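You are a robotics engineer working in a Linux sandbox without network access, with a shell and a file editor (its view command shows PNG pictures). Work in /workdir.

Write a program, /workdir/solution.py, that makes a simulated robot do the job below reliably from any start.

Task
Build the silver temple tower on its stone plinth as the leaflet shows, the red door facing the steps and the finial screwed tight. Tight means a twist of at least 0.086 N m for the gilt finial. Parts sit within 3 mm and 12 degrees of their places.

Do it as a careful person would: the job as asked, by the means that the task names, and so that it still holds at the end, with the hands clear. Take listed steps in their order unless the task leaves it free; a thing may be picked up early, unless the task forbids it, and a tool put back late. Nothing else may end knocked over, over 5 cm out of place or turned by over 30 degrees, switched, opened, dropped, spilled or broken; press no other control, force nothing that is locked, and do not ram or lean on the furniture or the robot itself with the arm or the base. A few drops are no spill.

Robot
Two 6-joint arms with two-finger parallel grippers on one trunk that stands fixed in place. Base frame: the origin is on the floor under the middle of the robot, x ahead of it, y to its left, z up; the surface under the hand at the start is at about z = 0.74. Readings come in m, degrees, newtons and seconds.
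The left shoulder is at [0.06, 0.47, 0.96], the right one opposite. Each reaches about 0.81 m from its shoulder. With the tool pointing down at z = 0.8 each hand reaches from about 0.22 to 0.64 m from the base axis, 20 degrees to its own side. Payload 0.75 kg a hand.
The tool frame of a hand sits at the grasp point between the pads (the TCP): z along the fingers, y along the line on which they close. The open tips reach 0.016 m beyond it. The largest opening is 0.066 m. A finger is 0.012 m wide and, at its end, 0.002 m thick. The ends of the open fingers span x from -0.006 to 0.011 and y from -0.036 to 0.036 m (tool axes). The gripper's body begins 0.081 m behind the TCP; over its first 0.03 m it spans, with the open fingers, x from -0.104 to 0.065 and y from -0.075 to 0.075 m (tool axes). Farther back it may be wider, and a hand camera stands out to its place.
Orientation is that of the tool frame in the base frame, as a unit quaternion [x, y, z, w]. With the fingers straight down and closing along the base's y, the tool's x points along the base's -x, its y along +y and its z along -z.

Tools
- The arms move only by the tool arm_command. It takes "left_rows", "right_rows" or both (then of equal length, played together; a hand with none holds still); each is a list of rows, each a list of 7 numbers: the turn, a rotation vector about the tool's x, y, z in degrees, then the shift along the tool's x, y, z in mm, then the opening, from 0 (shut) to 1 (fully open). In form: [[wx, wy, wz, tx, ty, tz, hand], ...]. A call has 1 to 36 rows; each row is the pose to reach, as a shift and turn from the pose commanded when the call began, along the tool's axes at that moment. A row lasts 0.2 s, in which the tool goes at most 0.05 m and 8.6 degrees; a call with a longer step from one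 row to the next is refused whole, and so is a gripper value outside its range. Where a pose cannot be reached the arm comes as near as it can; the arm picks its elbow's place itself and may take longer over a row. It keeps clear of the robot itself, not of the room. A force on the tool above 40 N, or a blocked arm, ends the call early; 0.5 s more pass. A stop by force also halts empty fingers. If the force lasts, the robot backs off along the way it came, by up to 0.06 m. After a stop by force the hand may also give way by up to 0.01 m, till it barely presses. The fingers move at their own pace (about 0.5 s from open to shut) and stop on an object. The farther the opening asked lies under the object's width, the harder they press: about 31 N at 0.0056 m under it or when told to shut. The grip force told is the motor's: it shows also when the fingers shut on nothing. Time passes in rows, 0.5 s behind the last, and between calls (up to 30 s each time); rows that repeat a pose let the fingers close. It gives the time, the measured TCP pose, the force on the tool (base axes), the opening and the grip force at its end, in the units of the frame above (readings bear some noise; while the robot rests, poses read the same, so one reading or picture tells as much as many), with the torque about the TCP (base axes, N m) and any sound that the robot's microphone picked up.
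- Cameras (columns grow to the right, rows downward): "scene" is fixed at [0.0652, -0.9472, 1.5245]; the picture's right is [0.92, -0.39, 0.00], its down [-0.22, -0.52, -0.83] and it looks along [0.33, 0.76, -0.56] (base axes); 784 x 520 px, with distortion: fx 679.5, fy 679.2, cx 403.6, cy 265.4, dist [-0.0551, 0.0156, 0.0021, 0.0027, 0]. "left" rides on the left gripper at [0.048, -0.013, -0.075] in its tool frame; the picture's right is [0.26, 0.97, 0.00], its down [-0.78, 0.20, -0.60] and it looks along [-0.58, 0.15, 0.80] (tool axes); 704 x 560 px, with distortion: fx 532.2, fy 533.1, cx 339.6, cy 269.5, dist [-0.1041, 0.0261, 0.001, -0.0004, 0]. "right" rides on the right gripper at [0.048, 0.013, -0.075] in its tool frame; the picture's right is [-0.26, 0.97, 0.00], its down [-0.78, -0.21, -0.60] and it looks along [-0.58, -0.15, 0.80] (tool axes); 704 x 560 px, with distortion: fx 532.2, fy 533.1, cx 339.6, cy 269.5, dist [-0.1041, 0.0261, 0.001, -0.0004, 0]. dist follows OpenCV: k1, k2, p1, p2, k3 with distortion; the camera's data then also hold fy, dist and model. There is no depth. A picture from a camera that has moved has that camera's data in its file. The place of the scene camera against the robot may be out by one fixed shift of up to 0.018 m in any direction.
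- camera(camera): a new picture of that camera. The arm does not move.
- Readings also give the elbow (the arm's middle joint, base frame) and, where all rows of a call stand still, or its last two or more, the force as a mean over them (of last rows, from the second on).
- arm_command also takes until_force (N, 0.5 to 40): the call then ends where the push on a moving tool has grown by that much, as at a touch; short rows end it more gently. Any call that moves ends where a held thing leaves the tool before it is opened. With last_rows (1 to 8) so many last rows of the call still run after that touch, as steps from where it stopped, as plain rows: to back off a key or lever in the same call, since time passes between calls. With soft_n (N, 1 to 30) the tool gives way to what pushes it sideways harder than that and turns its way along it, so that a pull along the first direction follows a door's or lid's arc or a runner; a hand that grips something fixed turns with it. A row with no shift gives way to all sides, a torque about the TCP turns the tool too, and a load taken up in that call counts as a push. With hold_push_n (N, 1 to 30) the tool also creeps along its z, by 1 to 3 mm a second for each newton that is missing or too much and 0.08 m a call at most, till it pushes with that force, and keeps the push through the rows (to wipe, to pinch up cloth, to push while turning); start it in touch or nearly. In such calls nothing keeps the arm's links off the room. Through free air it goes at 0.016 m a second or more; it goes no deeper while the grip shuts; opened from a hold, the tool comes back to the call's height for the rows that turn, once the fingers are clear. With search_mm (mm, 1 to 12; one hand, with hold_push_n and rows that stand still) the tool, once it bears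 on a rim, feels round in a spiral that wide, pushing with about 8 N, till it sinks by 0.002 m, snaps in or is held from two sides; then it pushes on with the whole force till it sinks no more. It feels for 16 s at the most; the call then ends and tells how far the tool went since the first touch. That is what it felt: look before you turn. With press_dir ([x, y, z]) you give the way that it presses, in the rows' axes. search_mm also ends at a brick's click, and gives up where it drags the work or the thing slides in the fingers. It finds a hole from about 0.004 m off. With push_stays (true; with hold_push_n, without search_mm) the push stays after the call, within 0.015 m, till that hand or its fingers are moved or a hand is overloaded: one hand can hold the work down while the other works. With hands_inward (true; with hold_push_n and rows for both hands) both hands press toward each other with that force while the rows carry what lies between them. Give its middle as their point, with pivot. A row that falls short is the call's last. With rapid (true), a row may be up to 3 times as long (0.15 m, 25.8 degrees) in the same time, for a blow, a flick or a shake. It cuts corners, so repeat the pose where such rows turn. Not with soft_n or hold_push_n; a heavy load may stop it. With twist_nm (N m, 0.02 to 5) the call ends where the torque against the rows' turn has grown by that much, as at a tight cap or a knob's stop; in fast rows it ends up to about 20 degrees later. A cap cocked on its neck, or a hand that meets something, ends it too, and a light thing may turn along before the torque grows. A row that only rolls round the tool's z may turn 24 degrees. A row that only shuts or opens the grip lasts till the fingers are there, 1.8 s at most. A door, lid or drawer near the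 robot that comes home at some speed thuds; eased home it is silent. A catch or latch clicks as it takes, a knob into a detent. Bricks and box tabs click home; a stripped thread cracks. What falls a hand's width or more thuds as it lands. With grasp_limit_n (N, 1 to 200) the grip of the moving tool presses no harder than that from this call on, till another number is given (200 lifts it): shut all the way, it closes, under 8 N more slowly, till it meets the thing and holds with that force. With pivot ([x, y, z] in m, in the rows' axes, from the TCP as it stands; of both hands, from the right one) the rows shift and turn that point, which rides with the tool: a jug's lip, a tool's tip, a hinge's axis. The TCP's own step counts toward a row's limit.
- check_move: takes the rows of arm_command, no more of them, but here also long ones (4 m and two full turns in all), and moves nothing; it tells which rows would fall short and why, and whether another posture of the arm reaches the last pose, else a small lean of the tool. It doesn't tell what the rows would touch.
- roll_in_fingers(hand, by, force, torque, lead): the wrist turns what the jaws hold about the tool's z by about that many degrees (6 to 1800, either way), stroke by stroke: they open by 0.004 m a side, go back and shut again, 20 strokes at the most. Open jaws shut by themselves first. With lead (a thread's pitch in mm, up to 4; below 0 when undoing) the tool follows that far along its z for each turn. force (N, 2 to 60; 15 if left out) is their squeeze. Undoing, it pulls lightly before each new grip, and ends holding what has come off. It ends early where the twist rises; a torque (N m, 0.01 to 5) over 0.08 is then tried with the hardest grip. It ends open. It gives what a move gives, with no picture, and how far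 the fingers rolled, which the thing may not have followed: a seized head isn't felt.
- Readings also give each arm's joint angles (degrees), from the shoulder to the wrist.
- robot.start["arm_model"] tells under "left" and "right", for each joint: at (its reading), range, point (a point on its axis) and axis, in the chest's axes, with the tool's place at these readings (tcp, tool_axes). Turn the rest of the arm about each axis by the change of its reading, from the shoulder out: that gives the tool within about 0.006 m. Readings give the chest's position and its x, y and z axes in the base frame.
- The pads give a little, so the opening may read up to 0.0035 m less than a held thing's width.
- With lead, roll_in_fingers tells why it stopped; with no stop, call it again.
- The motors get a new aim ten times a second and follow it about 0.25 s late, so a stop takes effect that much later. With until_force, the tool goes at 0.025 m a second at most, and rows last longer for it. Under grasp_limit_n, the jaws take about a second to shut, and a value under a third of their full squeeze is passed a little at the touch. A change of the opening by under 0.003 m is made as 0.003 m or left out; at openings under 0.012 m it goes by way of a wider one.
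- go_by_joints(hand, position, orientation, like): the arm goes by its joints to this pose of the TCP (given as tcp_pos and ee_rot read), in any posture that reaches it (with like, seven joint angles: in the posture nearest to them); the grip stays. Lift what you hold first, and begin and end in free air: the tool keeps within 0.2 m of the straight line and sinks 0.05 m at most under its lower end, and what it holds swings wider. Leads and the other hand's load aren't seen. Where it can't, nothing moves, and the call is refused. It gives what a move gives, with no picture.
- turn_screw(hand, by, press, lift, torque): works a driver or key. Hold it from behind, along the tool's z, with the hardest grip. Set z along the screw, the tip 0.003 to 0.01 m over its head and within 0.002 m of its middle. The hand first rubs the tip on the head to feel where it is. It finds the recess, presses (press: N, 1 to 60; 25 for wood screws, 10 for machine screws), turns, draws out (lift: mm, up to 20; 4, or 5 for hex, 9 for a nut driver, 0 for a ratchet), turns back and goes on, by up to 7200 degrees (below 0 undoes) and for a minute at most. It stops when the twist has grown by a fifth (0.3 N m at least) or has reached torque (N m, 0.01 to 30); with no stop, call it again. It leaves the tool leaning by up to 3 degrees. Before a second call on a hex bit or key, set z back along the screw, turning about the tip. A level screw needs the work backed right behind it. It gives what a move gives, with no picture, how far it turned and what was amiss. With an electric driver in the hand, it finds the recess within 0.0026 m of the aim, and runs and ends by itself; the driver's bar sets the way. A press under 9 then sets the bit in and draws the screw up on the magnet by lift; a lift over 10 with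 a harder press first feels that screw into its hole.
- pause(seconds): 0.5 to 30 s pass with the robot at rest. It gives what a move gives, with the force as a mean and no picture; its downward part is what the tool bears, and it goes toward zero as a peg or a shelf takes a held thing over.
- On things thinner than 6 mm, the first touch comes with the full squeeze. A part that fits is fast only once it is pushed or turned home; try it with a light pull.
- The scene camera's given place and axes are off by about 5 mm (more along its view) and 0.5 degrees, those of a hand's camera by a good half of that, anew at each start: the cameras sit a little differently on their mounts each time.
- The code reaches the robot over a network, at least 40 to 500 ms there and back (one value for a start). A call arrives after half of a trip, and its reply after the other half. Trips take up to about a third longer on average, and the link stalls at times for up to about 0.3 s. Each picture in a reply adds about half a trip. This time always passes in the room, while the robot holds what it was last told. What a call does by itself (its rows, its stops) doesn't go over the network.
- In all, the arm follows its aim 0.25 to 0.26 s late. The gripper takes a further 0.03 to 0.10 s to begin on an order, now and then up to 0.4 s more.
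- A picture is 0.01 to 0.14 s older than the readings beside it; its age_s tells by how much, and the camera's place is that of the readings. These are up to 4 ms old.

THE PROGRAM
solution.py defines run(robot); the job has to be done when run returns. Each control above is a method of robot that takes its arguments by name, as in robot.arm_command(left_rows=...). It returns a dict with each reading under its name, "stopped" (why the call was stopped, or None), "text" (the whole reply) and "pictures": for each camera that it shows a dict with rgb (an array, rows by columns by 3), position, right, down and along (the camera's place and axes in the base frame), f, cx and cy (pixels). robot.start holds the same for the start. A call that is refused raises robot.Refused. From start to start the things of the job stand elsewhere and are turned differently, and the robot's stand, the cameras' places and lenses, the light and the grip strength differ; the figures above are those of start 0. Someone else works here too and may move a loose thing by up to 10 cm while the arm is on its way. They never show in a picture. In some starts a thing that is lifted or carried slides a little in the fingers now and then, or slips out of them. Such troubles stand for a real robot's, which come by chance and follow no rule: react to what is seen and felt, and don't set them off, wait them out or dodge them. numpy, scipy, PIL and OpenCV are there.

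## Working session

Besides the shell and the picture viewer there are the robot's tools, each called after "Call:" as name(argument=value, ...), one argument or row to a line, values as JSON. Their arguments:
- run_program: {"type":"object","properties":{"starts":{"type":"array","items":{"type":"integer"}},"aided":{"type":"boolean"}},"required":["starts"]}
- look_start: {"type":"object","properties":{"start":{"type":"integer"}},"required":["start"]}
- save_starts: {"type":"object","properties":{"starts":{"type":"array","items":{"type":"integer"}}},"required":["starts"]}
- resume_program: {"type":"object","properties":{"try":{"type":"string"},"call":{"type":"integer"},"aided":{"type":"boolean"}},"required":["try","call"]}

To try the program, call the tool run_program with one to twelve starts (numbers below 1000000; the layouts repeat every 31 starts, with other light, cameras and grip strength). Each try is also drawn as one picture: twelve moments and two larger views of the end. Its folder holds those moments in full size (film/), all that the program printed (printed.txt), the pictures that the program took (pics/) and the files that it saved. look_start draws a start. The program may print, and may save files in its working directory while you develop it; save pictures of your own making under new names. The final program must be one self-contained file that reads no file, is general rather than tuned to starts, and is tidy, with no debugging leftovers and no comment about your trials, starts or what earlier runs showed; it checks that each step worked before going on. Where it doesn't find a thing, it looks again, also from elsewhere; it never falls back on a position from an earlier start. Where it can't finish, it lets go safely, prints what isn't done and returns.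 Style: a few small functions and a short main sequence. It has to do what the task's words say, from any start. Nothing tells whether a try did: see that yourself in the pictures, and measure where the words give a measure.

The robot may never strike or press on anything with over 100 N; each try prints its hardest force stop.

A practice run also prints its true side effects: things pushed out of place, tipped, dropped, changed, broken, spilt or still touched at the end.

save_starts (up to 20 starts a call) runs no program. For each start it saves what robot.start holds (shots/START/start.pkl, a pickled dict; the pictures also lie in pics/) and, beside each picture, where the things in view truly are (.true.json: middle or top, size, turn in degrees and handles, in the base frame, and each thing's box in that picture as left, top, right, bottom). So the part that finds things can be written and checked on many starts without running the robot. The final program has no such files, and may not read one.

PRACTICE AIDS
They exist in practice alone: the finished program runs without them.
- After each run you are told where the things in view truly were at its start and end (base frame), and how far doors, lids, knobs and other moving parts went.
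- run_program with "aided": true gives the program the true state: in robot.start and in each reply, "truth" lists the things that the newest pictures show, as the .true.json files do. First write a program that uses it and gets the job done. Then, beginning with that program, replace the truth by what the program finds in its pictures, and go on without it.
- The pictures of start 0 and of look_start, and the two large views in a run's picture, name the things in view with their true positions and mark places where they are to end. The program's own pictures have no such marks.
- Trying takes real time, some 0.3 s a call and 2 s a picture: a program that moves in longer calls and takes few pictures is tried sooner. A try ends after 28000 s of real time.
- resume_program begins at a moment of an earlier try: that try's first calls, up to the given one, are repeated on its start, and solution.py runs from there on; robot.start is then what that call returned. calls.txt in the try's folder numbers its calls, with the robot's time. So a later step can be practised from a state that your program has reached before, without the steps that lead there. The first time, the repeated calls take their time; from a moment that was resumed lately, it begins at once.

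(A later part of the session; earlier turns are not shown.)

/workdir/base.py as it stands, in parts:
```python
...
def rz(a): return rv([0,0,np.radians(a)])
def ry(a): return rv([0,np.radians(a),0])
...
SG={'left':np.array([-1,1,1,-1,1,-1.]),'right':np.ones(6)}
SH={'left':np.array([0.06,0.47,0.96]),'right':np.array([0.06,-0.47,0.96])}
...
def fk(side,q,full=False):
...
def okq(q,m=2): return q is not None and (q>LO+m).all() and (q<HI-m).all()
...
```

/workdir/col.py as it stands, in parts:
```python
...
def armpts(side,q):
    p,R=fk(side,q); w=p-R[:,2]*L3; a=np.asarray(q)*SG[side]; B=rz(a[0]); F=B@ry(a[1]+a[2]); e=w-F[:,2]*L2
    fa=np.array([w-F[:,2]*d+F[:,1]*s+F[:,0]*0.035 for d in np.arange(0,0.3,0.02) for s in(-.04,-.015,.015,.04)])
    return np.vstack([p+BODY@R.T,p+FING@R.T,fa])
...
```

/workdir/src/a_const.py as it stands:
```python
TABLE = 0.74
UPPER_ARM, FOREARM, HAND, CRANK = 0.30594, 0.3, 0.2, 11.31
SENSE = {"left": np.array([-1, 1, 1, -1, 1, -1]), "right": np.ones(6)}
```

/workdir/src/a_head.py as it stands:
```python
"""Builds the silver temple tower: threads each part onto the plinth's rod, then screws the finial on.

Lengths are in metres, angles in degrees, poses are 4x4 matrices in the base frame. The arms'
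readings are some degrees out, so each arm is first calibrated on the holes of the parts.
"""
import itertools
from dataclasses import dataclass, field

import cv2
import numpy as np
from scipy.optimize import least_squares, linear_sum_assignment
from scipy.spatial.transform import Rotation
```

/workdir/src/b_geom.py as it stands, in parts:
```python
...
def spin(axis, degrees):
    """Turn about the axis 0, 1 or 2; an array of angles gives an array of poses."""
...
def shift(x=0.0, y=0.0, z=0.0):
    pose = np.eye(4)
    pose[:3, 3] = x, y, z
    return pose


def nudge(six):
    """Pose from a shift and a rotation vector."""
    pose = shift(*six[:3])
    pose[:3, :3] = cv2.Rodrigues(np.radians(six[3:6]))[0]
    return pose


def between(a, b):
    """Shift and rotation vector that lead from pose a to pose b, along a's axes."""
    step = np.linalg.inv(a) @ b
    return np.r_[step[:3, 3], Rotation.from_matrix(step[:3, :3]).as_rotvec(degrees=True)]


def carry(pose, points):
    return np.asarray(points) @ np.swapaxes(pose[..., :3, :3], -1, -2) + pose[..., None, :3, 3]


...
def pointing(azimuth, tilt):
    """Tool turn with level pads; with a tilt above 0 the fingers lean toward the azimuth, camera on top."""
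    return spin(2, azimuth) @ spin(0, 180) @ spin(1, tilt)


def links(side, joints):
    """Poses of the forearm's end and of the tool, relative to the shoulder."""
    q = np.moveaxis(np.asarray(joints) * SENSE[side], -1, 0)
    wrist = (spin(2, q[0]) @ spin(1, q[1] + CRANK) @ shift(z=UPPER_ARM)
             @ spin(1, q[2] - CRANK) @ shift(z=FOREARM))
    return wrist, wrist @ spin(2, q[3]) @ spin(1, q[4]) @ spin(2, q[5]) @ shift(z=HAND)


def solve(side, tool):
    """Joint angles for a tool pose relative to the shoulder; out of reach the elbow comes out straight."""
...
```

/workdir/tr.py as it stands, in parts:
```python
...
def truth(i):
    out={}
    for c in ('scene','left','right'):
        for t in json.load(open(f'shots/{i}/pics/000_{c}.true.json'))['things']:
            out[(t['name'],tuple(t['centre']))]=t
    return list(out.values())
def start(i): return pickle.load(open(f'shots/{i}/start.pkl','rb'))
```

```bash
cd /workdir && cat base.py col.py && cat cam.py tr.py mont.py
```

```text
import numpy as np, cv2, pickle
from scipy.spatial.transform import Rotation as Rot
np.set_printoptions(precision=4,suppress=True,linewidth=160)
def rv(v): return Rot.from_rotvec(np.asarray(v,float)).as_matrix()
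def rz(a): return rv([0,0,np.radians(a)])
def ry(a): return rv([0,np.radians(a),0])
def rx(a): return rv([np.radians(a),0,0])
DOWN=np.diag([-1.,1,-1])
def ori(yaw,tilt=0):
    # yaw: azimuth of -x tool; tilt>0: camera side (+x) up, fingers point to azimuth yaw+180
    return rz(yaw)@DOWN@ry(tilt)
L1,L2,L3,OFF=0.30594,0.3,0.2,11.31
SG={'left':np.array([-1,1,1,-1,1,-1.]),'right':np.ones(6)}
SH={'left':np.array([0.06,0.47,0.96]),'right':np.array([0.06,-0.47,0.96])}
LO=np.array([-175,-104,2,-175,-105,-175.]);HI=np.array([175,70,178,175,126,175.])
def fk(side,q,full=False):
    a=np.asarray(q)*SG[side]; B=rz(a[0]); F=B@ry(a[1]+a[2])
    e=SH[side]+B@ry(a[1]+OFF)[:,2]*L1; w=e+F[:,2]*L2
    R=F@rz(a[3])@ry(a[4])@rz(a[5]); p=w+R[:,2]*L3
    if full:
        ax=np.array([[0,0,1],B[:,1],B[:,1],F[:,2],(F@rz(a[3]))[:,1],R[:,2]])*SG[side][:,None]
        pt=np.array([SH[side],SH[side],e,w,w,w])
        return p,R,np.vstack([np.cross(ax,p-pt).T,ax.T])
    return p,R
def ik(side,p,R,flip=False):
    w=np.asarray(p)-R[:,2]*L3-SH[side]; d=np.linalg.norm(w)
    if d>L1+L2-1e-4: return None
    a0=np.degrees(np.arctan2(w[1],w[0])); el=np.degrees(np.arctan2(np.hypot(w[0],w[1]),w[2]))
    u=el-np.degrees(np.arccos((L1**2+d*d-L2**2)/(2*L1*d))); f=el+np.degrees(np.arccos((L2**2+d*d-L1**2)/(2*L2*d)))
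    M=(rz(a0)@ry(f)).T@R; s=-1 if flip else 1
    a=[a0,u-OFF,f-u+OFF,np.degrees(np.arctan2(s*M[1,2],s*M[0,2])),s*np.degrees(np.arccos(np.clip(M[2,2],-1,1))),np.degrees(np.arctan2(s*M[2,1],-s*M[2,0]))]
    return np.array(a)*SG[side]
def okq(q,m=2): return q is not None and (q>LO+m).all() and (q<HI-m).all()
LOG=[]
class Arm:
    def __init__(s,robot,side):
        s.r=robot; s.side=side; s.cp=None; s.upd(robot.start); s.grip=1.0; s.cp,s.cR=s.p.copy(),s.R.copy(); s.verbose=True
    def upd(s,rep,tag=''):
        s.rep=rep
        s.p=np.array(rep[s.side+'_tcp_pos']); s.R=Rot.from_quat(rep[s.side+'_ee_rot']).as_matrix()
        s.q=np.delete(rep[s.side+'_joint angles'],2); s.f=np.array(rep[s.side+'_force']); s.open=rep[s.side+'_opening']; s.t=np.array(rep[s.side+'_wrist_torque'])
        if s.cp is not None: LOG.append(dict(kind='move',side=s.side,cp=s.cp.copy(),cR=s.cR.copy(),p=s.p,R=s.R,q=s.q,f=s.f,t=s.t,stopped=rep['stopped'],tag=tag,open=s.open,time=rep['time_s']))
        return rep
    def play(s,poses,tag='',**kw):
        for i in range(0,len(poses),36):
            ch=poses[i:i+36]
            rows=[[float(x) for x in [*Rot.from_matrix(s.cR.T@R).as_rotvec(degrees=True),*(s.cR.T@(p-s.cp)*1000),s.grip]] for p,R in ch]
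            rep=s.r.arm_command(**{s.side+'_rows':rows},**kw)
            s.cp,s.cR=np.array(ch[-1][0]),ch[-1][1]
            s.upd(rep,tag)
            if rep['stopped']: print('STOPPED',rep['stopped']); break
        if s.verbose: print(s.side,tag,'t',rep['time_s'],'p',s.p,'err',((s.p-s.cp)*1000).round(1),'q',s.q,'f',s.f)
        return rep
    def line(s,p,R=None,step=0.04,ang=8.,hold=1,tag='',**kw):
        R=s.cR if R is None else R; p=np.asarray(p,float)
        w=Rot.from_matrix(s.cR.T@R).as_rotvec(); d=p-s.cp
        n=int(max(1,np.ceil(np.linalg.norm(d)/step),np.ceil(np.degrees(np.linalg.norm(w))/ang)))
        P=[(s.cp+d*k/n,s.cR@rv(w*k/n)) for k in range(1,n+1)]
        return s.play(P+P[-1:]*hold,tag,**kw)
    def via(s,p,R,tag=''):
        # joint-space move
        q0=ik(s.side,s.cp,s.cR); q1=ik(s.side,p,R)
        assert okq(q1),(p,q1)
        n=2
        while True:
            P=[fk(s.side,q0+(q1-q0)*k/n) for k in range(n+1)]
            if all(np.linalg.norm(a[0]-b[0])<0.045 and Rot.from_matrix(a[1].T@b[1]).magnitude()<np.radians(8.3) for a,b in zip(P,P[1:])): break
            n+=1
        P=P[1:]+P[-1:]
        for i in range(0,len(P),18): rep=s.play(P[i:i+18],tag)
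        return rep
    def setgrip(s,g,n=3,**kw):
        s.grip=g
        rep=s.upd(s.r.arm_command(**{s.side+'_rows':[[0,0,0,0,0,0,g]]*n},**kw))
        print(s.side,'grip',g,s.open,rep[s.side+'_grasp_force'],rep['stopped'])
        return rep
    def look(s,tag='',cam=None):
        cam=cam or s.side
        rep=s.r.camera(camera=cam); pic=rep['pictures'][cam]
        n=sum(l['kind']=='pic' for l in LOG); name=f'p{n:03d}_{tag}.png'
        cv2.imwrite(name,np.ascontiguousarray(pic['rgb'][...,::-1]))
        LOG.append(dict(kind='pic',side=s.side,cam=cam,name=name,pic={k:v for k,v in pic.items() if k!='rgb'},p=s.p,R=s.R,q=s.q,truth=rep.get('truth'),open=s.open)); s.truth=rep.get('truth'); return pic
def save(): pickle.dump(LOG,open('log.pkl','wb'))
CAM={'left':(np.array([0.048,-0.013,-0.075]),np.array([-0.58,0.15,0.8])),'right':(np.array([0.048,0.013,-0.075]),np.array([-0.58,-0.15,0.8]))}
def viewpose(side,target,dist,R):
    c,a=CAM[side]; d=-c/np.linalg.norm(c)
    return np.asarray(target)-R@(c+d*dist)
def boxpts(lo,hi,step=0.015):
    g=[np.linspace(a,b,max(2,int(np.ceil((b-a)/step))+1)) for a,b in zip(lo,hi)]
    P=np.stack(np.meshgrid(*g,indexing='ij'),-1).reshape(-1,3)
    return P[((P==lo)|(P==hi)).any(1)]
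BODY=np.vstack([boxpts([-.03,-.075,-.115],[.035,.075,-.081]),boxpts([-.094,-.022,-.13],[-.03,.022,-.1]),[[-.104,-.02,-.127],[-.104,.02,-.127]],boxpts([.045,-.022,-.092],[.066,.022,-.072]),boxpts([-.035,-.035,-.235],[.035,.035,-.115],.02)])
FING=np.array([[x*(0.006+(0.016-z)*0.31)+0.002,y*(0.035+(0.016-z)*0.2),z] for x in(-1,0,1) for y in(-1,1) for z in np.linspace(0.016,-0.07,7)])
def armpts(side,q):
    p,R=fk(side,q); w=p-R[:,2]*L3; a=np.asarray(q)*SG[side]; B=rz(a[0]); F=B@ry(a[1]+a[2]); e=w-F[:,2]*L2
    fa=np.array([w-F[:,2]*d+F[:,1]*s+F[:,0]*0.035 for d in np.arange(0,0.3,0.02) for s in(-.04,-.015,.015,.04)])
    return np.vstack([p+BODY@R.T,p+FING@R.T,fa])
GX,GY=np.meshgrid(np.arange(0,1.1,0.005),np.arange(-1,1,0.005),indexing='ij')
def hmap(truth,margin=0.02):
    H=np.full(GX.shape,0.74); H[GX<0.185]=0.835
    lx=max(t['centre'][0] for t in truth if 'leaflet' not in t['name'])+0.03
    H=np.maximum(H,0.74+np.clip((GX-lx)*1.4,0,1))
    H[(abs(GY)>0.36)&(GX>0.185)]=np.maximum(H[(abs(GY)>0.36)&(GX>0.185)],0.82)
    for t in truth:
        d=np.hypot(GX-t['centre'][0],GY-t['centre'][1])
        if t['name']=='stone plinth': H[d<0.085]=0.77; H[d<0.02]=0.965
        elif 'leaflet' not in t['name']: m=d<max(t['size'][:2])*0.7; H[m]=np.maximum(H[m],t['foot_top_z'][1])
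    k=int(margin/0.005)*2+1
    return cv2.dilate(H,cv2.getStructuringElement(cv2.MORPH_ELLIPSE,(k,k)))
def clear(H,side,q):
    P=armpts(side,q); i=np.clip((P[:,0]/0.005).round().astype(int),0,H.shape[0]-1); j=np.clip(((P[:,1]+1)/0.005).round().astype(int),0,H.shape[1]-1)
    return (P[:,2]-H[i,j]).min()
def pathok(H,side,qs,m=0.02):
    return all(clear(H,side,a+(b-a)*t)>m for a,b in zip(qs,qs[1:]) for t in np.linspace(0,1,int(np.abs(b-a).max()/3)+2))
def plan(H,side,q0,q1,m=0.02):
    for up in (0,10,20,30,45):
        u=np.array([0,-up,0,0,0,0]); qs=[q0,q1] if up==0 else [q0,q0+u,q1+u,q1]
        if pathok(H,side,qs,m): return qs
def goq(A,qs,tag=''):
    P=[]
    for a,b in zip(qs,qs[1:]):
        n=1
        while True:
            S=[fk(A.side,a+(b-a)*k/n) for k in range(n+1)]
            if all(np.linalg.norm(u[0]-v[0])<0.045 and Rot.from_matrix(u[1].T@v[1]).magnitude()<np.radians(8.3) for u,v in zip(S,S[1:])): break
            n+=1
        P+=S[1:]
    P+=P[-1:]
    for i in range(0,len(P),20):
        rep=A.play(P[i:i+20],tag)
    if np.linalg.norm(A.p-A.cp)>0.02: print('OFF',rep['text'])
    return rep
def aim(side,target,dist,R):
    c,a=CAM[side]; return np.asarray(target)-R@(c+a*dist)
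import numpy as np,cv2
def Kd(p): return np.array([[p['f'],0,p['cx']],[0,p['fy'],p['cy']],[0,0,1]]),np.array(p['dist'],float)
def axes(p): return np.array([p['right'],p['down'],p['along']])
def proj(p,X):
    X=np.asarray(X,float); c=(X-p['position'])@axes(p).T; x,y=c[...,0]/c[...,2],c[...,1]/c[...,2]
    k1,k2,p1,p2,k3=p['dist']; r=x*x+y*y; g=1+r*(k1+r*(k2+r*k3))
    return np.stack([p['f']*(x*g+2*p1*x*y+p2*(r+2*x*x))+p['cx'],p['fy']*(y*g+p1*(r+2*y*y)+2*p2*x*y)+p['cy']],-1)
def rays(p,uv):
    n=cv2.undistortPoints(np.asarray(uv,float).reshape(-1,1,2),*Kd(p))[:,0]
    return np.c_[n,np.ones(len(n))]@axes(p)
def back(p,uv,z):
    r=rays(p,uv); return p['position']+r*((z-p['position'][2])/r[:,2])[:,None]
def topview(p,z,x0=0.0,x1=1.0,y0=-0.7,y1=0.7,res=0.002):
    X,Y=np.meshgrid(np.arange(x1,x0,-res),np.arange(y1,y0,-res),indexing='ij')
    uv=proj(p,np.stack([X,Y,X*0+z],-1)).astype(np.float32)
    return cv2.remap(p['rgb'],uv[...,0],uv[...,1],cv2.INTER_LINEAR)
import json,pickle,numpy as np
def truth(i):
    out={}
    for c in ('scene','left','right'):
        for t in json.load(open(f'shots/{i}/pics/000_{c}.true.json'))['things']:
            out[(t['name'],tuple(t['centre']))]=t
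    return list(out.values())
def start(i): return pickle.load(open(f'shots/{i}/start.pkl','rb'))
import sys,cv2,numpy as np
def mont(files,out,cols=3,scale=1.0,label=True):
    ims=[]
    for f in files:
        a=cv2.imread(f) if isinstance(f,str) else f
        a=cv2.resize(a,None,fx=scale,fy=scale,interpolation=cv2.INTER_AREA if scale<1 else cv2.INTER_CUBIC)
        if label and isinstance(f,str): cv2.putText(a,f.split('/')[-1][:-4],(4,a.shape[0]-6),0,0.5,(0,255,0),1)
        ims.append(a)
    h=max(i.shape[0] for i in ims); w=max(i.shape[1] for i in ims)
    rows=-(-len(ims)//cols); M=np.zeros((rows*h,cols*w,3),np.uint8)
    for k,a in enumerate(ims): M[k//cols*h:k//cols*h+a.shape[0],k%cols*w:k%cols*w+a.shape[1]]=a
    cv2.imwrite(out,M)
if __name__=='__main__': mont(sys.argv[3:],'v/a.png',int(sys.argv[1]),float(sys.argv[2]))
```

```bash
cd /workdir && cat an1.py an2.py e2.py e4.py vis1.py meas.py; python3 -c "
from tr import *
for t in truth(0): print(t)
"; ls runs/006_start1 | head -80
```

```text
import pickle,glob,re,numpy as np,cv2
from cam import *; from tr import truth
from base import *
from scipy.optimize import least_squares
def load(d):
    out=[]
    for l in pickle.load(open(d+'/log.pkl','rb')):
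        if l['kind']=='pic':
            l['pic']['rgb']=cv2.imread(d+'/'+l['name'])[...,::-1].copy(); out.append(l)
    return out
def holes(p,z=0.755):
    res=0.001; c=p['position']; X,Y=np.meshgrid(np.arange(0.12,0.75,res),np.arange(-0.52,0.55,res),indexing='ij')
    P=np.stack([X,Y,X*0+z],-1); cc=(P-c)@axes(p).T
    ok=(cc[...,2]>0.03)&(np.hypot(cc[...,0],cc[...,1])<0.95*cc[...,2])
    uv=proj(p,P).astype(np.float32); uv[~ok]=-9
    g=cv2.remap(p['rgb'][...,:2].astype(np.float32).mean(-1),uv[...,0],uv[...,1],cv2.INTER_LINEAR)
    cen=cv2.blur(g,(4,4)); cen=cv2.GaussianBlur(g,(0,0),1.3); k=np.zeros((15,15),np.uint8); cv2.circle(k,(7,7),7,1,1)
    ring=cv2.erode(cv2.GaussianBlur(g,(0,0),0.7),k); s=(ring-cen)/(ring+10)
    m=(s==cv2.dilate(s,np.ones((9,9))))&(s>0.3)
    out=[]
    for i,j in zip(*np.nonzero(m)):
        w=g[i-7:i+8,j-7:j+8]
        if w.shape!=(15,15): continue
        t=np.clip((ring[i,j]*0.8-w)/(ring[i,j]*0.8-cen[i,j]*1.2-1),0,1)*(np.hypot(*np.mgrid[-7:8,-7:8])<7)
        d=(np.mgrid[-7:8,-7:8]*t).sum((1,2))/t.sum()
        out.append(np.r_[proj(p,P[i,j]+[d[0]*res,d[1]*res,0]),s[i,j],t.sum()])
    return np.array(out).reshape(-1,4)
def moved(p,x):
    q=dict(p); R=rv(x[3:6]); q['position']=p['position']+x[:3]
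    for k in('right','down','along'): q[k]=R@p[k]
    return q
def pnp(p,T):
    X=np.array([[*t['centre'][:2],t['foot_top_z'][1]] for t in T if ('silver' in t['name'] or 'spacer' in t['name'])])
    h=holes(p)
    if len(h)<4: return
    U=proj(p,X); vis=((X-p['position'])@p['along']>0.05)&(abs(U-[352,280]).max(1)<450); X=X[vis]; U=U[vis]
    best=None
    for a in U:
        for b in h[:,:2]:
            if np.linalg.norm(a-b)<80:
                D=np.linalg.norm((U+b-a)[:,None]-h[None,:,:2],axis=2); s=np.exp(-(D.min(1)/18)**2).sum()
                if best is None or s>best[0]: best=(s,D)
    if best is None: return
    D=best[1]; x=np.zeros(6)
    for th in (25,10,4):
        m=D.min(1)<th
        if m.sum()<5: return
        ob=h[D.argmin(1)[m],:2]
        r=least_squares(lambda x:(proj(moved(p,x),X[m])-ob).ravel(),x,x_scale=0.01,loss='soft_l1'); x=r.x
        D=np.linalg.norm(proj(moved(p,x),X)[:,None]-h[None,:,:2],axis=2)
    return x,X[m],ob,np.sqrt((r.fun**2).mean())
if __name__=='__main__':
    res={}
    for d in sorted(glob.glob('runs/006_*')):
        n=int(re.search(r'start(\d+)',d)[1]); T=truth(n%31); res[n]=[]
        for l in load(d):
            r=pnp(l['pic'],T)
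            if r is None: continue
            x,X,ob,e=r; l['pic'].pop('rgb'); res[n].append((l,x,X,ob))
            dR=rv(x[3:]); tcp=l['pic']['position']+x[:3]+dR@(l['p']-l['pic']['position'])-l['p']
            if n==1: print(n,l['side'][0],l['name'][:8],len(X),'%.2f'%e,'q',l['q'].round(0),'dtcp',(tcp*1000).round(1),'rot',np.degrees(x[3:]).round(1))
    pickle.dump(res,open('pnp.pkl','wb'))
import pickle,numpy as np,warnings
from an1 import *
res=pickle.load(open('pnp.pkl','rb'))
def grav(side,q):
    p,R,J=fk(side,q,True); w=p-R[:,2]*L3; a=np.asarray(q)*SG[side]; F=rz(a[0])@ry(a[1]+a[2]); e=w-F[:,2]*L2
    t=np.zeros(6); ax=J[3:].T; pts=[SH[side],SH[side],e,w,w,w]
    for m,c,n in((0.8,(SH[side]*0.3+e*0.7),2),(0.75,e*0.4+w*0.6,3),(0.9,p+R@[-0.015,0,-0.115],6)):
        for j in range(n): t[j]+=ax[j]@np.cross(c-pts[j],[0,0,-9.81*m])
    return t
def prep(d,n):
    LOGS=pickle.load(open(d+'/log.pkl','rb')); last={}; out={}
    for l in LOGS:
        if l['kind']=='move': last[l['side']]=l
        else: out[l['name']]=last[l['side']]
    return out
groups={'off':6,'bt':3,'br':2,'sag':4,'fr':6,'cam':6,'tt':3}
def campose(l,mv,P):
    side=l['side']; q=l['q']; p0,R0,J=fk(side,q,True)
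    g=l['g']; dq=P['off']+np.r_[0,P['sag']*g[1:5],0]+P['fr']*l['s']
    p1,R1=fk(side,q+dq)
    B=rv(np.radians(np.r_[P['br'],0])); p1=SH[side]+B@(p1-SH[side])+P['bt']/1000; R1=B@R1
    dR=R1@R0.T; pic=l['pic']; A=axes(pic).T
    c=p1+dR@(pic['position']-p0+R0@P['cam'][:3]/1000); A=dR@A@rv(np.radians(P['cam'][3:]))
    o=dict(pic); o['position']=c; o['right'],o['down'],o['along']=A.T
    return o
for n in res:
  mv=prep(f'runs/006_start{n}',n)
  for side in('left','right'):
    D=[r for r in res[n] if r[0]['side']==side]
    for r in D:
        l=r[0]; m=mv[l['name']]; l['g']=grav(side,l['q']); J=fk(side,l['q'],True)[2]; l['s']=np.clip((J.T@np.r_[m['f'],m['t']])/np.array([3,2,2,.3,.3,.05]),-1,1)
    for use in(['off','cam'],['off','bt','cam'],['off','bt','br','cam'],['off','bt','sag','cam'],['off','bt','br','sag','cam'],['off','bt','br','sag','cam','fr']):
        def unpack(x):
            P={k:np.zeros(v) for k,v in groups.items()}; i=0
            for k in use: P[k]=x[i:i+groups[k]]; i+=groups[k]
            return P
        sig=np.concatenate([{'off':[3]*6,'bt':[20]*3,'br':[2]*2,'sag':[1]*4,'fr':[.5]*6,'cam':[2,2,2,.3,.3,.3]}[k] for k in use])
        def f(x):
            P=unpack(x); return np.concatenate([(proj(campose(l,None,P),X)-ob).ravel() for l,_,X,ob in D]+[x/sig*0.5])
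        r=least_squares(f,np.zeros(len(sig))); e=r.fun[:-len(sig)]
        print(n,side,len(D),use,'%.2f'%np.sqrt((e**2).mean()))
        if len(use)>=5: print('    ',{k:v.round(2).tolist() for k,v in unpack(r.x).items() if k in use})
def run(robot):
    L=Arm(robot,'left'); R=Arm(robot,'right'); L.verbose=R.verbose=False
    truth=robot.start['truth']; H=hmap(truth); rng=np.random.default_rng(int(1000*L.p[0]))
    pl=np.array([t['centre'] for t in truth if t['name']=='stone plinth'][0])
    parts=[t for t in truth if 'silver' in t['name'] or 'gilt' in t['name']]
    def park(A):
        q=np.array([5,-35,110,0,80,0.]); q0=ik(A.side,A.cp,A.cR); qs=plan(H,A.side,q0,q,0.0); goq(A,qs or [q0,q],'park')
    def shoot(A,target,dist,tilt,tag,top=None):
        for k in range(400):
            yaw=rng.uniform(-180,180); Rm=ori(yaw,rng.uniform(*tilt))@rx(rng.uniform(-10,10)); p=aim(A.side,target(),rng.uniform(*dist),Rm); q=ik(A.side,p,Rm)
            if not okq(q,4) or q[4]<22 or q[2]<25 or clear(H,A.side,q)<0.025: continue
            if top is not None and (abs(q[5])>100)!=top: continue
            qs=plan(H,A.side,ik(A.side,A.cp,A.cR),q)
            if qs is None: continue
            goq(A,qs,tag); A.look(tag); return
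        print('no pose',tag)
    park(L); park(R)
    for A,s in((L,1),(R,-1)):
        for k in range(16): shoot(A,lambda:[rng.uniform(.33,.48),rng.uniform(-.05,.2)*s,.75],(.28,.42),(0,45),'wide')
        for k in range(4): shoot(A,lambda:[pl[0],pl[1],.955],(.125,.15),[(30,40),(30,40),(-10,10),(-45,-30)][k],'tip')
        for t in parts:
            if t['centre'][1]*s>=0: shoot(A,lambda:t['centre'],(.14,.17),(10,40),t['name'].replace(' ','_'))
        park(A)
    save()
def run(robot):
    L=Arm(robot,'left'); R=Arm(robot,'right'); R.verbose=False
    truth=robot.start['truth']; H=hmap(truth)
    t=[t for t in truth if t['name']=='stone plinth'][0]; a=np.radians(t['yaw']-90); c=np.array(t['centre'])-0.009*np.array([np.cos(a),np.sin(a),0]); print(c)
    goq(L,[ik('left',L.cp,L.cR),np.array([5,-35,110,0,80,0.])])
    A=R; Rm=ori(t['yaw']+180+180,36); print(ik('right',[c[0],c[1],0.99],Rm))
    A.verbose=True
    q0=ik('right',[c[0],c[1],0.99],Rm)
    goq(A,[ik('right',A.cp,A.cR),q0-[0,15,0,0,0,0],q0]); A.look('over')
    A.line([c[0],c[1],0.80],step=0.02); A.look('down')
    A.setgrip(0); A.look('grip')
    for k in range(4):
        A.line(A.cp+[-0.025,-0.02,0],step=0.008); A.look('drag')
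        print([(t['centre'],t['yaw'],t['tilt']) for t in A.truth if t['name']=='stone plinth'])
    A.setgrip(1); A.line(A.cp+[0,0,0.2],step=0.02)
    A.look('end'); 
    A.upd(robot.go_by_joints(hand='right',position=A.p.tolist(),orientation=Rot.from_matrix(A.R).as_quat().tolist())); print(A.p,A.q,A.rep['time_s'])
    save()
import pickle,numpy as np,cv2
from cam import *; from tr import truth; from mont import mont
from base import rz
C=pickle.load(open('calpics.pkl','rb'))
def pic(f): p=dict(C[f][2]); p['rgb']=cv2.imread(f); return p
def rect(p,c,yaw,z,half,res):
    g=np.arange(-half,half,res)+res/2; X,Y=np.meshgrid(g,-g); P=np.stack([X,Y,X*0],-1)@rz(yaw).T+[c[0],c[1],z]
    uv=proj(p,P).astype(np.float32); return cv2.remap(p['rgb'],uv[...,0],uv[...,1],cv2.INTER_CUBIC)
if __name__=='__main__':
  ims=[]
  for name in['silver terrace','silver shrine room','widest silver roof','wide silver roof','medium silver roof','narrow silver roof','narrowest silver roof','silver crown block','gilt finial']:
    for f in [f for f in C if name.replace(' ','_') in f][:2]:
        t=[t for t in truth(C[f][0]) if t['name']==name][0]
        a=rect(pic(f),t['centre'],t['yaw'],t['foot_top_z'][1] if 'fin' not in name else .7485,.032,.0002)
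        for k in range(-30,31,5): cv2.line(a,(160+k*5,310 if k%10 else 300),(160+k*5,320),(0,255,0),1)
        ims.append(a)
  mont(ims,'v/a.png',6)
import pickle,numpy as np,cv2,warnings
warnings.simplefilter('ignore')
from an1 import load,pnp,moved,holes
from cam import *; from tr import truth
from base import *
from scipy.optimize import least_squares
res=pickle.load(open('pnp.pkl','rb'))
def campose(l,x):
    side=l['side']; q=l['q']; p0,R0=fk(side,q); p1,R1=fk(side,q+x[:6])
    B=rv(np.radians(np.r_[x[9:11],0])); p1=SH[side]+B@(p1-SH[side])+x[6:9]/1000; R1=B@R1
    dR=R1@R0.T; pic=l['pic']; A=axes(pic).T
    o=dict(pic); o['position']=p1+dR@(pic['position']-p0+R0@x[11:14]/1000); o['right'],o['down'],o['along']=(dR@A@rv(np.radians(x[14:]))).T
    return o
sig=np.array([3]*6+[20]*3+[2]*2+[2,2,2,.3,.3,.3])
out={}
for n in res:
    LL=load(f'runs/006_start{n}')
    for side in('left','right'):
        D=[r for r in res[n] if r[0]['side']==side]
        x=least_squares(lambda x:np.concatenate([(proj(campose(l,x),X)-ob).ravel() for l,_,X,ob in D]+[x/sig*0.5]),np.zeros(17)).x
        for l in LL:
            if l['side']==side:
                p=campose(l,x); p.pop('rgb'); out[f'runs/006_start{n}/'+l['name']]=(n,side,p)
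pickle.dump(out,open('calpics.pkl','wb'))
{'name': 'stone plinth', 'centre': [0.417, 0.02, 0.851], 'size': [0.11, 0.128, 0.222], 'yaw': 99.0, 'tilt': 0, 'foot_top_z': [0.74, 0.962], 'box': [444, 31, 620, 223]}
{'name': 'silver terrace', 'centre': [0.539, 0.017, 0.747], 'size': [0.058, 0.058, 0.014], 'yaw': -13.0, 'tilt': 0, 'foot_top_z': [0.74, 0.754], 'box': [511, 232, 569, 294]}
{'name': 'silver shrine room', 'centre': [0.292, -0.177, 0.755], 'size': [0.034, 0.034, 0.03], 'yaw': -87.0, 'tilt': 0, 'foot_top_z': [0.74, 0.77], 'box': [211, 28, 280, 99]}
{'name': 'widest silver roof', 'centre': [0.3, 0.16, 0.748], 'size': [0.058, 0.058, 0.017], 'yaw': -104.0, 'tilt': 0, 'foot_top_z': [0.74, 0.757], 'box': [662, -27, 707, -20]}
{'name': 'gilt spacer', 'centre': [0.257, -0.011, 0.745], 'size': [0.02, 0.02, 0.011], 'yaw': -95.0, 'tilt': 0, 'foot_top_z': [0.74, 0.751]}
{'name': 'wide silver roof', 'centre': [0.533, -0.24, 0.748], 'size': [0.051, 0.051, 0.017], 'yaw': -129.0, 'tilt': 0, 'foot_top_z': [0.74, 0.757], 'box': [252, 290, 317, 346]}
{'name': 'gilt spacer', 'centre': [0.534, 0.178, 0.745], 'size': [0.02, 0.02, 0.011], 'yaw': 150.0, 'tilt': 0, 'foot_top_z': [0.74, 0.751]}
{'name': 'medium silver roof', 'centre': [0.307, 0.303, 0.748], 'size': [0.044, 0.044, 0.017], 'yaw': -74.0, 'tilt': 0, 'foot_top_z': [0.74, 0.757]}
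{'name': 'gilt spacer', 'centre': [0.29, -0.106, 0.745], 'size': [0.02, 0.02, 0.011], 'yaw': 72.0, 'tilt': 0, 'foot_top_z': [0.74, 0.751], 'box': [326, 10, 355, 43]}
{'name': 'narrow silver roof', 'centre': [0.604, -0.133, 0.748], 'size': [0.037, 0.037, 0.017], 'yaw': 16.0, 'tilt': 0, 'foot_top_z': [0.74, 0.757], 'box': [381, 324, 430, 367]}
{'name': 'gilt spacer', 'centre': [0.479, -0.168, 0.745], 'size': [0.02, 0.02, 0.011], 'yaw': 140.0, 'tilt': 0, 'foot_top_z': [0.74, 0.751], 'box': [322, 242, 351, 273]}
{'name': 'narrowest silver roof', 'centre': [0.355, -0.276, 0.748], 'size': [0.03, 0.03, 0.017], 'yaw': 144.0, 'tilt': 0, 'foot_top_z': [0.74, 0.757], 'box': [148, 148, 192, 194]}
{'name': 'silver crown block', 'centre': [0.311, -0.044, 0.745], 'size': [0.022, 0.022, 0.01], 'yaw': 19.0, 'tilt': 0, 'foot_top_z': [0.74, 0.75], 'box': [409, 7, 452, 53]}
{'name': 'gilt finial', 'centre': [0.467, -0.088, 0.749], 'size': [0.017, 0.018, 0.036], 'yaw': 21.0, 'tilt': 90, 'foot_top_z': [0.74, 0.757], 'box': [400, 206, 432, 242]}
{'name': 'red polish stick', 'centre': [0.259, -0.42, 0.767], 'size': [0.028, 0.018, 0.055], 'yaw': -100.0, 'tilt': 0, 'foot_top_z': [0.74, 0.795], 'box': [-36, 105, -14, 140]}
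calls.txt
film
film.png
log.pkl
p000_wide.png
p001_wide.png
p002_wide.png
p003_wide.png
p004_wide.png
p005_wide.png
p006_wide.png
p007_wide.png
p008_wide.png
p009_wide.png
p010_wide.png
p011_wide.png
p012_wide.png
p013_wide.png
p014_wide.png
p015_wide.png
p016_tip.png
p017_tip.png
p018_tip.png
p019_tip.png
p020_silver_shrine_room.png
p021_widest_silver_roof.png
p022_gilt_spacer.png
p023_medium_silver_roof.png
p024_gilt_spacer.png
p025_narrowest_silver_roof.png
p026_silver_crown_block.png
p027_gilt_finial.png
p028_wide.png
p029_wide.png
p030_wide.png
p031_wide.png
p032_wide.png
p033_wide.png
p034_wide.png
p035_wide.png
p036_wide.png
p037_wide.png
p038_wide.png
p039_wide.png
p040_wide.png
p041_wide.png
p042_wide.png
p043_wide.png
p044_tip.png
p045_tip.png
p046_tip.png
p047_tip.png
p048_silver_terrace.png
p049_wide_silver_roof.png
p050_narrow_silver_roof.png
p051_gilt_spacer.png
pics
printed.txt
solution.py
```

View /workdir/start0/pics/000_scene.png

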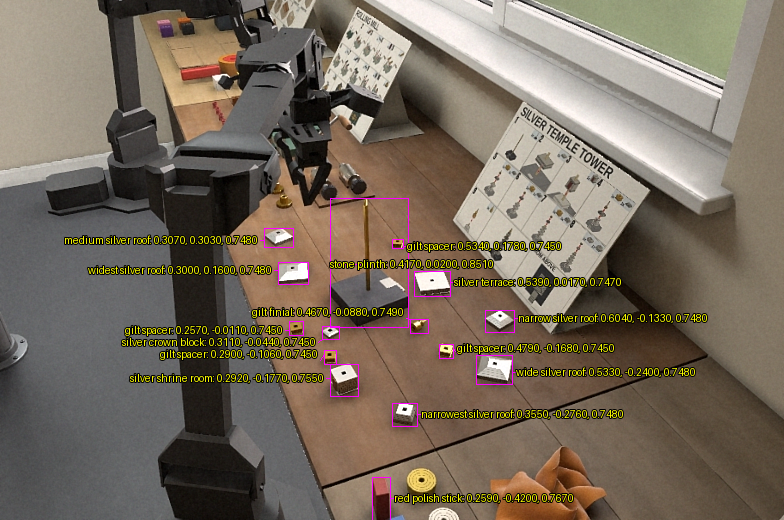

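```bash
cd /workdir && python3 mont.py 3 0.75 runs/006_start1/p016_tip.png runs/006_start5/p017_tip.png runs/006_start14/p016_tip.png runs/008_start27/p000_over.png runs/006_start1/p021_widest_silver_roof.png runs/006_start1/p020_silver_shrine_room.png; ls runs/008_start27
```

```text
calls.txt
film
film.png
log.pkl
p000_over.png
p001_down.png
p002_grip.png
p003_drag.png
p004_drag.png
p005_drag.png
p006_drag.png
p007_end.png
pics
printed.txt
solution.py
```

View /workdir/v/a.png

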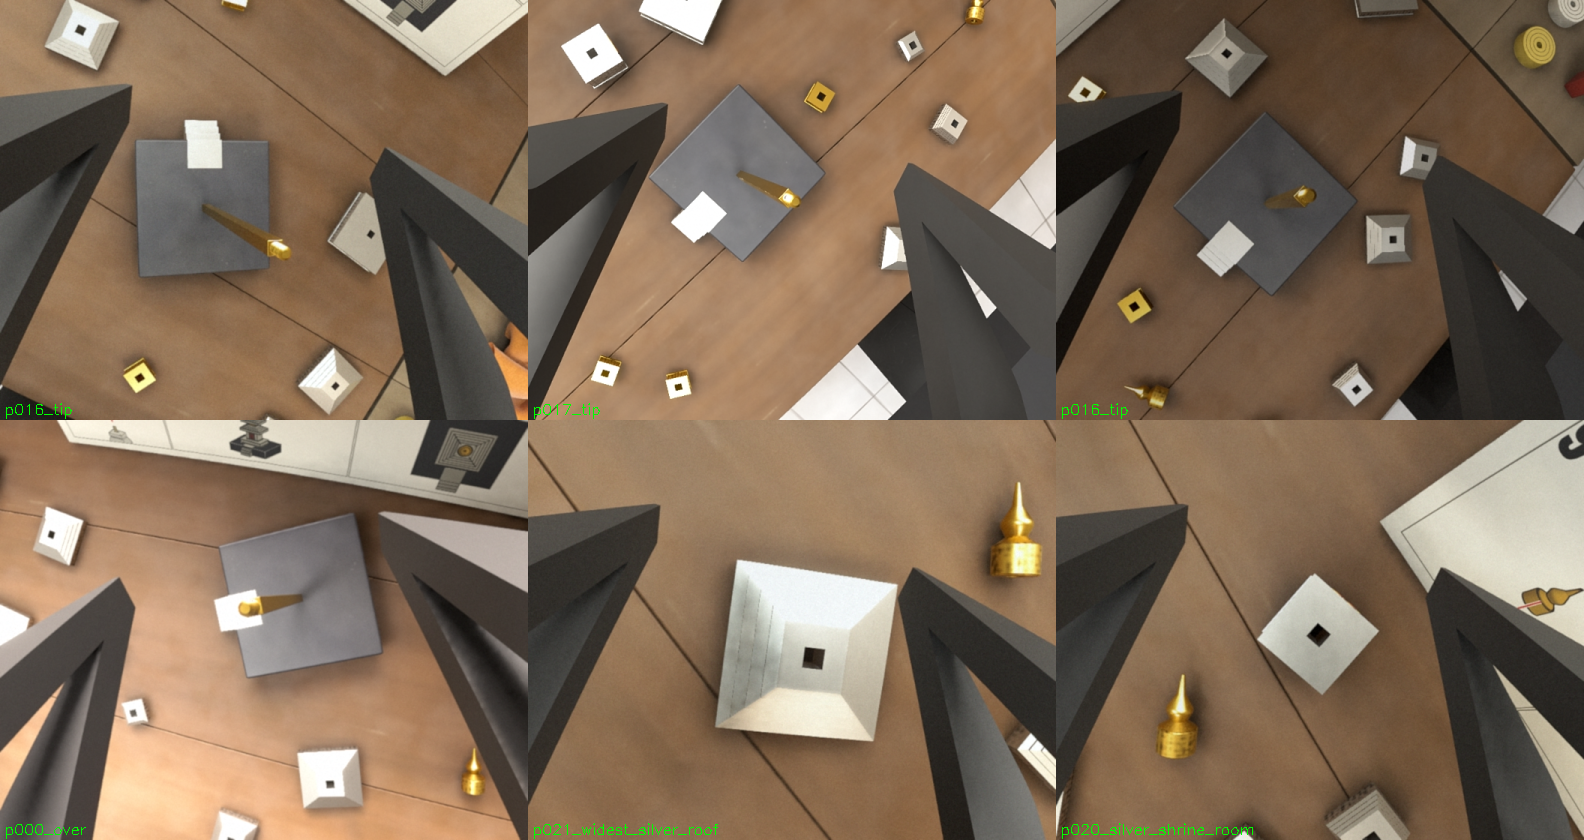

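```bash
cd /workdir && python3 - <<'E'
from tr import *
import collections
H=collections.defaultdict(list)
for i in range(31):
    for t in truth(i): H[t['name']].append((t['foot_top_z'][1],t['centre'][0],t['centre'][1]))
for k,v in H.items():
    v=np.array(v); print(k,len(v),'top %.3f'%v[:,0].max(),'x %.2f..%.2f'%(v[:,1].min(),v[:,1].max()),'y %.2f..%.2f'%(v[:,2].min(),v[:,2].max()))
s=start(3); print(s.keys()); print(s['arm_model']['left']['point'][1],s['chest position'],s['chest axes']); print({k:v for k,v in s['pictures']['left'].items() if k!='rgb'})
print([ (start(i)['chest position'],start(i)['arm_model']['right']['point'][1]) for i in range(0,31,6)])
# distance from job hull of neighbours' things
import cv2
for i in range(31):
    T=truth(i); J=np.array([t['centre'][:2] for t in T if any(w in t['name'] for w in('silver ','gilt','plinth')) and 'leaflet' not in t['name']],np.float32)
    hull=cv2.convexHull(J)
    o=[(round(-cv2.pointPolygonTest(hull,tuple(map(float,t['centre'][:2])),True)-max(t['size'][:2])/2,3),t['name'],t['foot_top_z'][1]) for t in T if not any(w in t['name'] for w in('silver ','gilt','plinth','leaflet'))]
    print(i,len(J),sorted(o)[:2])
E
```

```text
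stone plinth 31 top 0.962 x 0.28..0.59 y -0.10..0.27
silver terrace 31 top 0.754 x 0.21..0.61 y -0.31..0.11
silver shrine room 31 top 0.770 x 0.21..0.64 y -0.20..0.34
widest silver roof 31 top 0.757 x 0.24..0.65 y 0.04..0.44
gilt spacer 124 top 0.751 x 0.18..0.66 y -0.39..0.42
wide silver roof 31 top 0.757 x 0.20..0.61 y -0.34..0.22
medium silver roof 31 top 0.757 x 0.20..0.61 y -0.19..0.41
narrow silver roof 31 top 0.757 x 0.22..0.64 y -0.31..0.07
narrowest silver roof 31 top 0.757 x 0.21..0.61 y -0.42..0.27
silver crown block 31 top 0.750 x 0.22..0.63 y -0.32..0.33
gilt finial 31 top 0.757 x 0.22..0.61 y -0.26..0.31
red polish stick 20 top 0.795 x 0.21..0.31 y -0.47..-0.32
yellow calico mop 19 top 0.756 x 0.28..0.38 y -0.46..-0.26
leaflet 1 top 1.005 x 0.69..0.69 y -0.14..-0.14
knurled steel nut 6 top 0.766 x 0.27..0.32 y 0.34..0.49
small brass gear 9 top 0.764 x 0.31..0.41 y 0.40..0.55
steel roller 5 top 0.783 x 0.41..0.46 y 0.47..0.57
white finishing mop 1 top 0.756 x 0.33..0.33 y -0.33..-0.33
dict_keys(['stopped', 'text', 'time_s', 'left_tcp_pos', 'left_ee_rot', 'left_force', 'left_wrist_torque', 'left_opening', 'left_grasp_force', 'left_joint angles', 'left_elbow', 'right_tcp_pos', 'right_ee_rot', 'right_force', 'right_wrist_torque', 'right_opening', 'right_grasp_force', 'right_joint angles', 'right_elbow', 'chest position', 'chest axes', 'pictures', 'arm_model'])
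[0.06, 0.47, 0.0] [-0.0001, -0.0001, 0.9599] [[1.0, -0.0002, 0.0], [0.0002, 1.0, 0.0], [0.0, 0.0, 1.0]]
{'position': array([0.2291, 0.0727, 1.1327]), 'right': array([-0.2551,  0.9669,  0.0104]), 'down': array([0.7787, 0.199 , 0.595 ]), 'along': array([ 0.5732,  0.1599, -0.8036]), 'f': 532.2, 'cx': 339.6, 'cy': 269.5, 'fy': 533.1, 'dist': array([-0.1041,  0.0261,  0.001 , -0.0004,  0.    ]), 'model': 'radial', 'age_s': 0.039}
[([-0.0, -0.0, 0.96], [0.06, -0.47, 0.0]), ([-0.0001, -0.0001, 0.9598], [0.06, -0.47, 0.0]), ([0.0001, 0.0001, 0.9598], [0.06, -0.47, 0.0]), ([-0.0001, 0.0, 0.96], [0.06, -0.47, 0.0]), ([-0.0002, -0.0001, 0.9601], [0.06, -0.47, 0.0]), ([0.0001, -0.0002, 0.9598], [0.06, -0.47, 0.0])]
0 14 [(0.159, 'red polish stick', 0.795)]
1 14 [(0.103, 'yellow calico mop', 0.756), (0.14, 'red polish stick', 0.795)]
2 14 [(0.073, 'yellow calico mop', 0.756), (0.098, 'red polish stick', 0.795)]
3 14 [(0.204, 'knurled steel nut', 0.766)]
4 14 [(0.073, 'yellow calico mop', 0.756), (0.107, 'red polish stick', 0.795)]
5 14 [(0.17, 'small brass gear', 0.764), (0.196, 'knurled steel nut', 0.766)]
6 14 [(0.1, 'yellow calico mop', 0.756), (0.122, 'red polish stick', 0.795)]
7 14 [(0.178, 'knurled steel nut', 0.766), (0.178, 'red polish stick', 0.795)]
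8 14 [(0.138, 'yellow calico mop', 0.756), (0.184, 'red polish stick', 0.795)]
9 14 [(0.179, 'small brass gear', 0.764), (0.237, 'steel roller', 0.783)]
10 14 [(0.141, 'yellow calico mop', 0.756), (0.159, 'red polish stick', 0.795)]
11 14 [(0.146, 'yellow calico mop', 0.756), (0.18, 'red polish stick', 0.795)]
12 14 [(0.091, 'yellow calico mop', 0.756), (0.161, 'white finishing mop', 0.756)]
13 14 [(0.138, 'small brass gear', 0.764), (0.161, 'steel roller', 0.783)]
14 14 [(0.113, 'yellow calico mop', 0.756), (0.157, 'red polish stick', 0.795)]
15 14 [(0.132, 'small brass gear', 0.764), (0.196, 'knurled steel nut', 0.766)]
16 14 [(0.041, 'yellow calico mop', 0.756), (0.1, 'red polish stick', 0.795)]
17 14 [(0.088, 'yellow calico mop', 0.756), (0.147, 'red polish stick', 0.795)]
18 14 [(0.162, 'small brass gear', 0.764), (0.185, 'steel roller', 0.783)]
19 14 [(0.155, 'yellow calico mop', 0.756), (0.181, 'red polish stick', 0.795)]
20 14 [(0.11, 'small brass gear', 0.764), (0.115, 'knurled steel nut', 0.766)]
21 14 [(0.125, 'yellow calico mop', 0.756), (0.186, 'red polish stick', 0.795)]
22 14 [(0.186, 'small brass gear', 0.764), (0.201, 'steel roller', 0.783)]
23 14 [(0.139, 'small brass gear', 0.764), (0.18, 'steel roller', 0.783)]
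24 14 [(0.065, 'yellow calico mop', 0.756), (0.069, 'red polish stick', 0.795)]
25 14 [(0.104, 'yellow calico mop', 0.756), (0.135, 'red polish stick', 0.795)]
26 14 [(0.19, 'small brass gear', 0.764), (0.211, 'knurled steel nut', 0.766)]
27 14 [(0.127, 'yellow calico mop', 0.756), (0.152, 'red polish stick', 0.795)]
28 14 [(0.084, 'yellow calico mop', 0.756), (0.096, 'red polish stick', 0.795)]
29 14 [(0.1, 'yellow calico mop', 0.756), (0.15, 'red polish stick', 0.795)]
30 14 [(0.1, 'yellow calico mop', 0.756), (0.141, 'red polish stick', 0.795)]
```

```bash
cd /workdir && cat > optsurvey.py <<'E'
exec(open('src/a_head.py').read()+open('src/a_const.py').read()+open('src/b_geom.py').read())
from tr import *; import base
exec(open('col.py').read().replace('fk(','base.fk(').replace('L3','base.L3').replace('L2','base.L2').replace('SG[','base.SG[').replace('rz(','base.rz(').replace('ry(','base.ry('))
rng=np.random.default_rng(0); side='right'; SH=shift(.06,-.47,.96)
m=np.eye(4); m[:3,:3]=np.array([[-.26,.97,0],[-.78,-.21,-.6],[-.58,-.15,.8]]).T; m[:3,:3]=Rotation.from_matrix(m[:3,:3]).as_matrix(); m[:3,3]=.048,.013,-.075
sig=np.r_[[1,1,1,2.5,1.5,1.5],[.005]*3,[.5]*2,[.002]*3,[.2]*3]
def tool(q,e): return SH@nudge(np.r_[e[6:11],0])@links(side,q+e[:6])[1]
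def camp(q,e): return tool(q,e)@m@nudge(e[11:])
def px(C,X): c=carry(np.linalg.inv(C),X); return c[:,:2]/c[:,2:]*532,c[:,2]
mask=np.ones((560,704),np.uint8); cv2.fillPoly(mask,[np.array([[0,130],[180,105],[0,480]]),np.array([[490,205],[510,190],[704,320],[704,560],[590,560]])],0); mask=cv2.erode(mask,np.ones((25,25)),borderValue=0)
def vis(C,X):
    u,z=px(C,X); u=(u+[340,270]).round().astype(int); ok=(z>0)&(u>=0).all(1)&(u<[704,560]).all(1); ok[ok]=mask[u[ok,1],u[ok,0]]>0
    d=X-C[:3,3]; return ok&(np.hypot(d[:,0],d[:,1])<-d[:,2]*1.1)
L=[np.array([[*t['centre'][:2],t['foot_top_z'][1]] for t in truth(i) if t['name'].startswith(('silver','wide','med','narrow','gilt sp')) and 'leaflet' not in t['name']]) for i in (0,1,3,5,9,14,22,27)]
grid=np.array([[x,y,.755] for x in np.arange(.18,.68,.04) for y in np.arange(-.43,.1,.04)])
cands=[]
while len(cands)<1500:
    R=pointing(rng.uniform(-180,180),rng.uniform(-25,65))@spin(0,rng.uniform(-35,35)); tg=np.array([rng.uniform(.28,.56),rng.uniform(-.3,.1),.755])
    C=R@m; R[:3,3]=tg-C[:3,2]*rng.uniform(.3,.45)-C[:3,3]; q=solve(side,np.linalg.inv(SH)@R).round()
    if not base.okq(q,6) or q[4]<22 or q[2]<25 or C[2,2]>-.78: continue
    P=armpts(side,q)
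    if P[:,2].min()<1.0 or P[:,0].max()>.62 or P[:,1].max()>.2 or P[:-60,0].min()<.14: continue
    C=camp(q,np.zeros(17)); Cs=[camp(q,np.eye(17)[k]*sig[k]*.01) for k in range(17)]; I=[]
    for X in L:
        v=vis(C,X); u=px(C,X)[0]; J=np.zeros((len(X),2,17+3*len(X)))
        for k in range(17): J[:,:,k]=(px(Cs[k],X)[0]-u)/.01
        for a in range(3):
            d=(px(C,X+np.eye(3)[a]*1e-5)[0]-u)/1e-5
            for i in range(len(X)): J[i,:,17+3*i+a]=d[i]
        J=J[v].reshape(-1,J.shape[2])/.6; I.append((J.T@J))
    cands.append((q,I,vis(C,grid)))
# targets: camera offset in tool, tool orientation, tool z at working poses
W=[solve(side,np.linalg.inv(SH)@shift(x,y,z)@pointing(a,t)) for x,y,z,a,t in[(.4,-.1,.97,20,35),(.4,-.1,.97,80,35),(.4,-.1,.97,20,0),(.5,-.2,.76,60,35),(.3,0,.76,20,35),(.3,-.25,.76,90,10)]]
G=[np.array([np.r_[between(tool(q,np.zeros(17)),tool(q,np.eye(17)[k]*sig[k]*.01))[3:]/.3,(tool(q,np.eye(17)[k]*sig[k]*.01)-tool(q,np.zeros(17)))[2,3]/.001,(np.eye(17)[k]*sig)[11:14]*.01/.0005]/.01 for k in range(17)]).T for q in W]; G=np.vstack(G)
P0=[np.diag(np.r_[np.ones(17),np.tile([1/.02**2,1/.02**2,1/.0005**2],len(X))]) for X in L]
def var(S):
    return np.mean([np.einsum('ij,jk,ik->i',G,np.linalg.inv(P0[l]+sum(cands[s][1][l] for s in S))[:17,:17],G) for l in range(len(L))],0).reshape(len(W),-1).mean(0)
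def cost(S):
    n=sum(cands[s][2].astype(int) for s in S); return var(S).sum()+30*np.mean(np.clip(3-n,0,3)**2)
S=list(range(9))
for it in range(3):
    for i in range(len(S)):
        S[i]=min(range(len(cands)),key=lambda c:cost(S[:i]+[c]+S[i+1:]) if c not in S[:i]+S[i+1:] else 1e9)
    print(cost(S),np.sqrt(var(S))*[.3,.3,.3,1,.5,.5,.5],flush=True)
Q=np.array([cands[s][0] for s in S]); Q=Q[np.argsort(Q[:,5])]; print(Q.astype(int).tolist())
print(sum(cands[s][2].astype(int) for s in S).reshape(13,-1))
for q in Q: print(tool(q,np.zeros(17))[:3,3].round(2),camp(q,np.zeros(17))[:3,2].round(2))
E
OMP_NUM_THREADS=1 python3 optsurvey.py
```

```text
9.814750788552882 [0.3181 0.1695 0.5743 0.8149 0.5917 0.5749 0.4063]
9.691873555322552 [0.3166 0.1647 0.5737 0.8179 0.5493 0.5706 0.393 ]
9.691873555322552 [0.3166 0.1647 0.5737 0.8179 0.5493 0.5706 0.393 ]
[[63, -2, 97, -33, 42, -144], [51, 17, 85, -47, 63, -119], [25, 2, 86, -27, 77, -99], [60, 7, 76, -30, 102, -98], [30, 23, 64, 29, 111, 7], [53, 14, 79, 5, 113, 32], [-9, -5, 103, 53, 82, 76], [66, 16, 69, -1, 69, 136], [30, 3, 81, 5, 73, 153]]
[[2 3 3 4 3 4 4 3 3 2 3 3 3 3]
 [4 4 4 4 4 4 4 3 4 5 5 4 3 4]
 [3 3 4 4 5 6 5 5 5 5 5 5 4 4]
 [3 4 4 5 6 7 8 7 4 4 6 5 4 4]
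 [3 5 4 5 6 7 9 8 6 5 6 6 4 3]
 [3 4 4 5 7 7 8 9 8 8 7 7 4 2]
 [4 3 4 6 7 7 8 9 9 8 6 4 3 3]
 [3 3 5 5 7 8 8 8 8 7 6 3 3 3]
 [4 3 4 5 6 8 8 7 6 6 5 4 3 3]
 [3 3 5 5 6 8 9 6 6 5 3 4 4 3]
 [3 3 4 4 5 7 6 6 6 6 4 4 4 3]
 [3 3 3 3 5 4 5 5 6 4 4 4 3 3]
 [2 3 3 4 3 3 4 4 4 3 3 3 3 2]]
[ 0.35 -0.07  1.11] [ 0.17  0.21 -0.96]
[ 0.48 -0.16  1.03] [ 0.15 -0.09 -0.98]
[ 0.48 -0.37  1.1 ] [ 0.17  0.28 -0.95]
[ 0.33 -0.2   1.11] [-0.09  0.08 -0.99]
[ 0.37 -0.19  1.06] [ 0.11  0.37 -0.92]
[ 0.25 -0.19  1.04] [ 0.29 -0.2  -0.93]
[ 0.42 -0.37  1.1 ] [ 0.01  0.28 -0.96]
[0.28 0.01 1.08] [ 0.23 -0.23 -0.94]
[ 0.44 -0.23  1.1 ] [-0.17 -0.15 -0.97]
```

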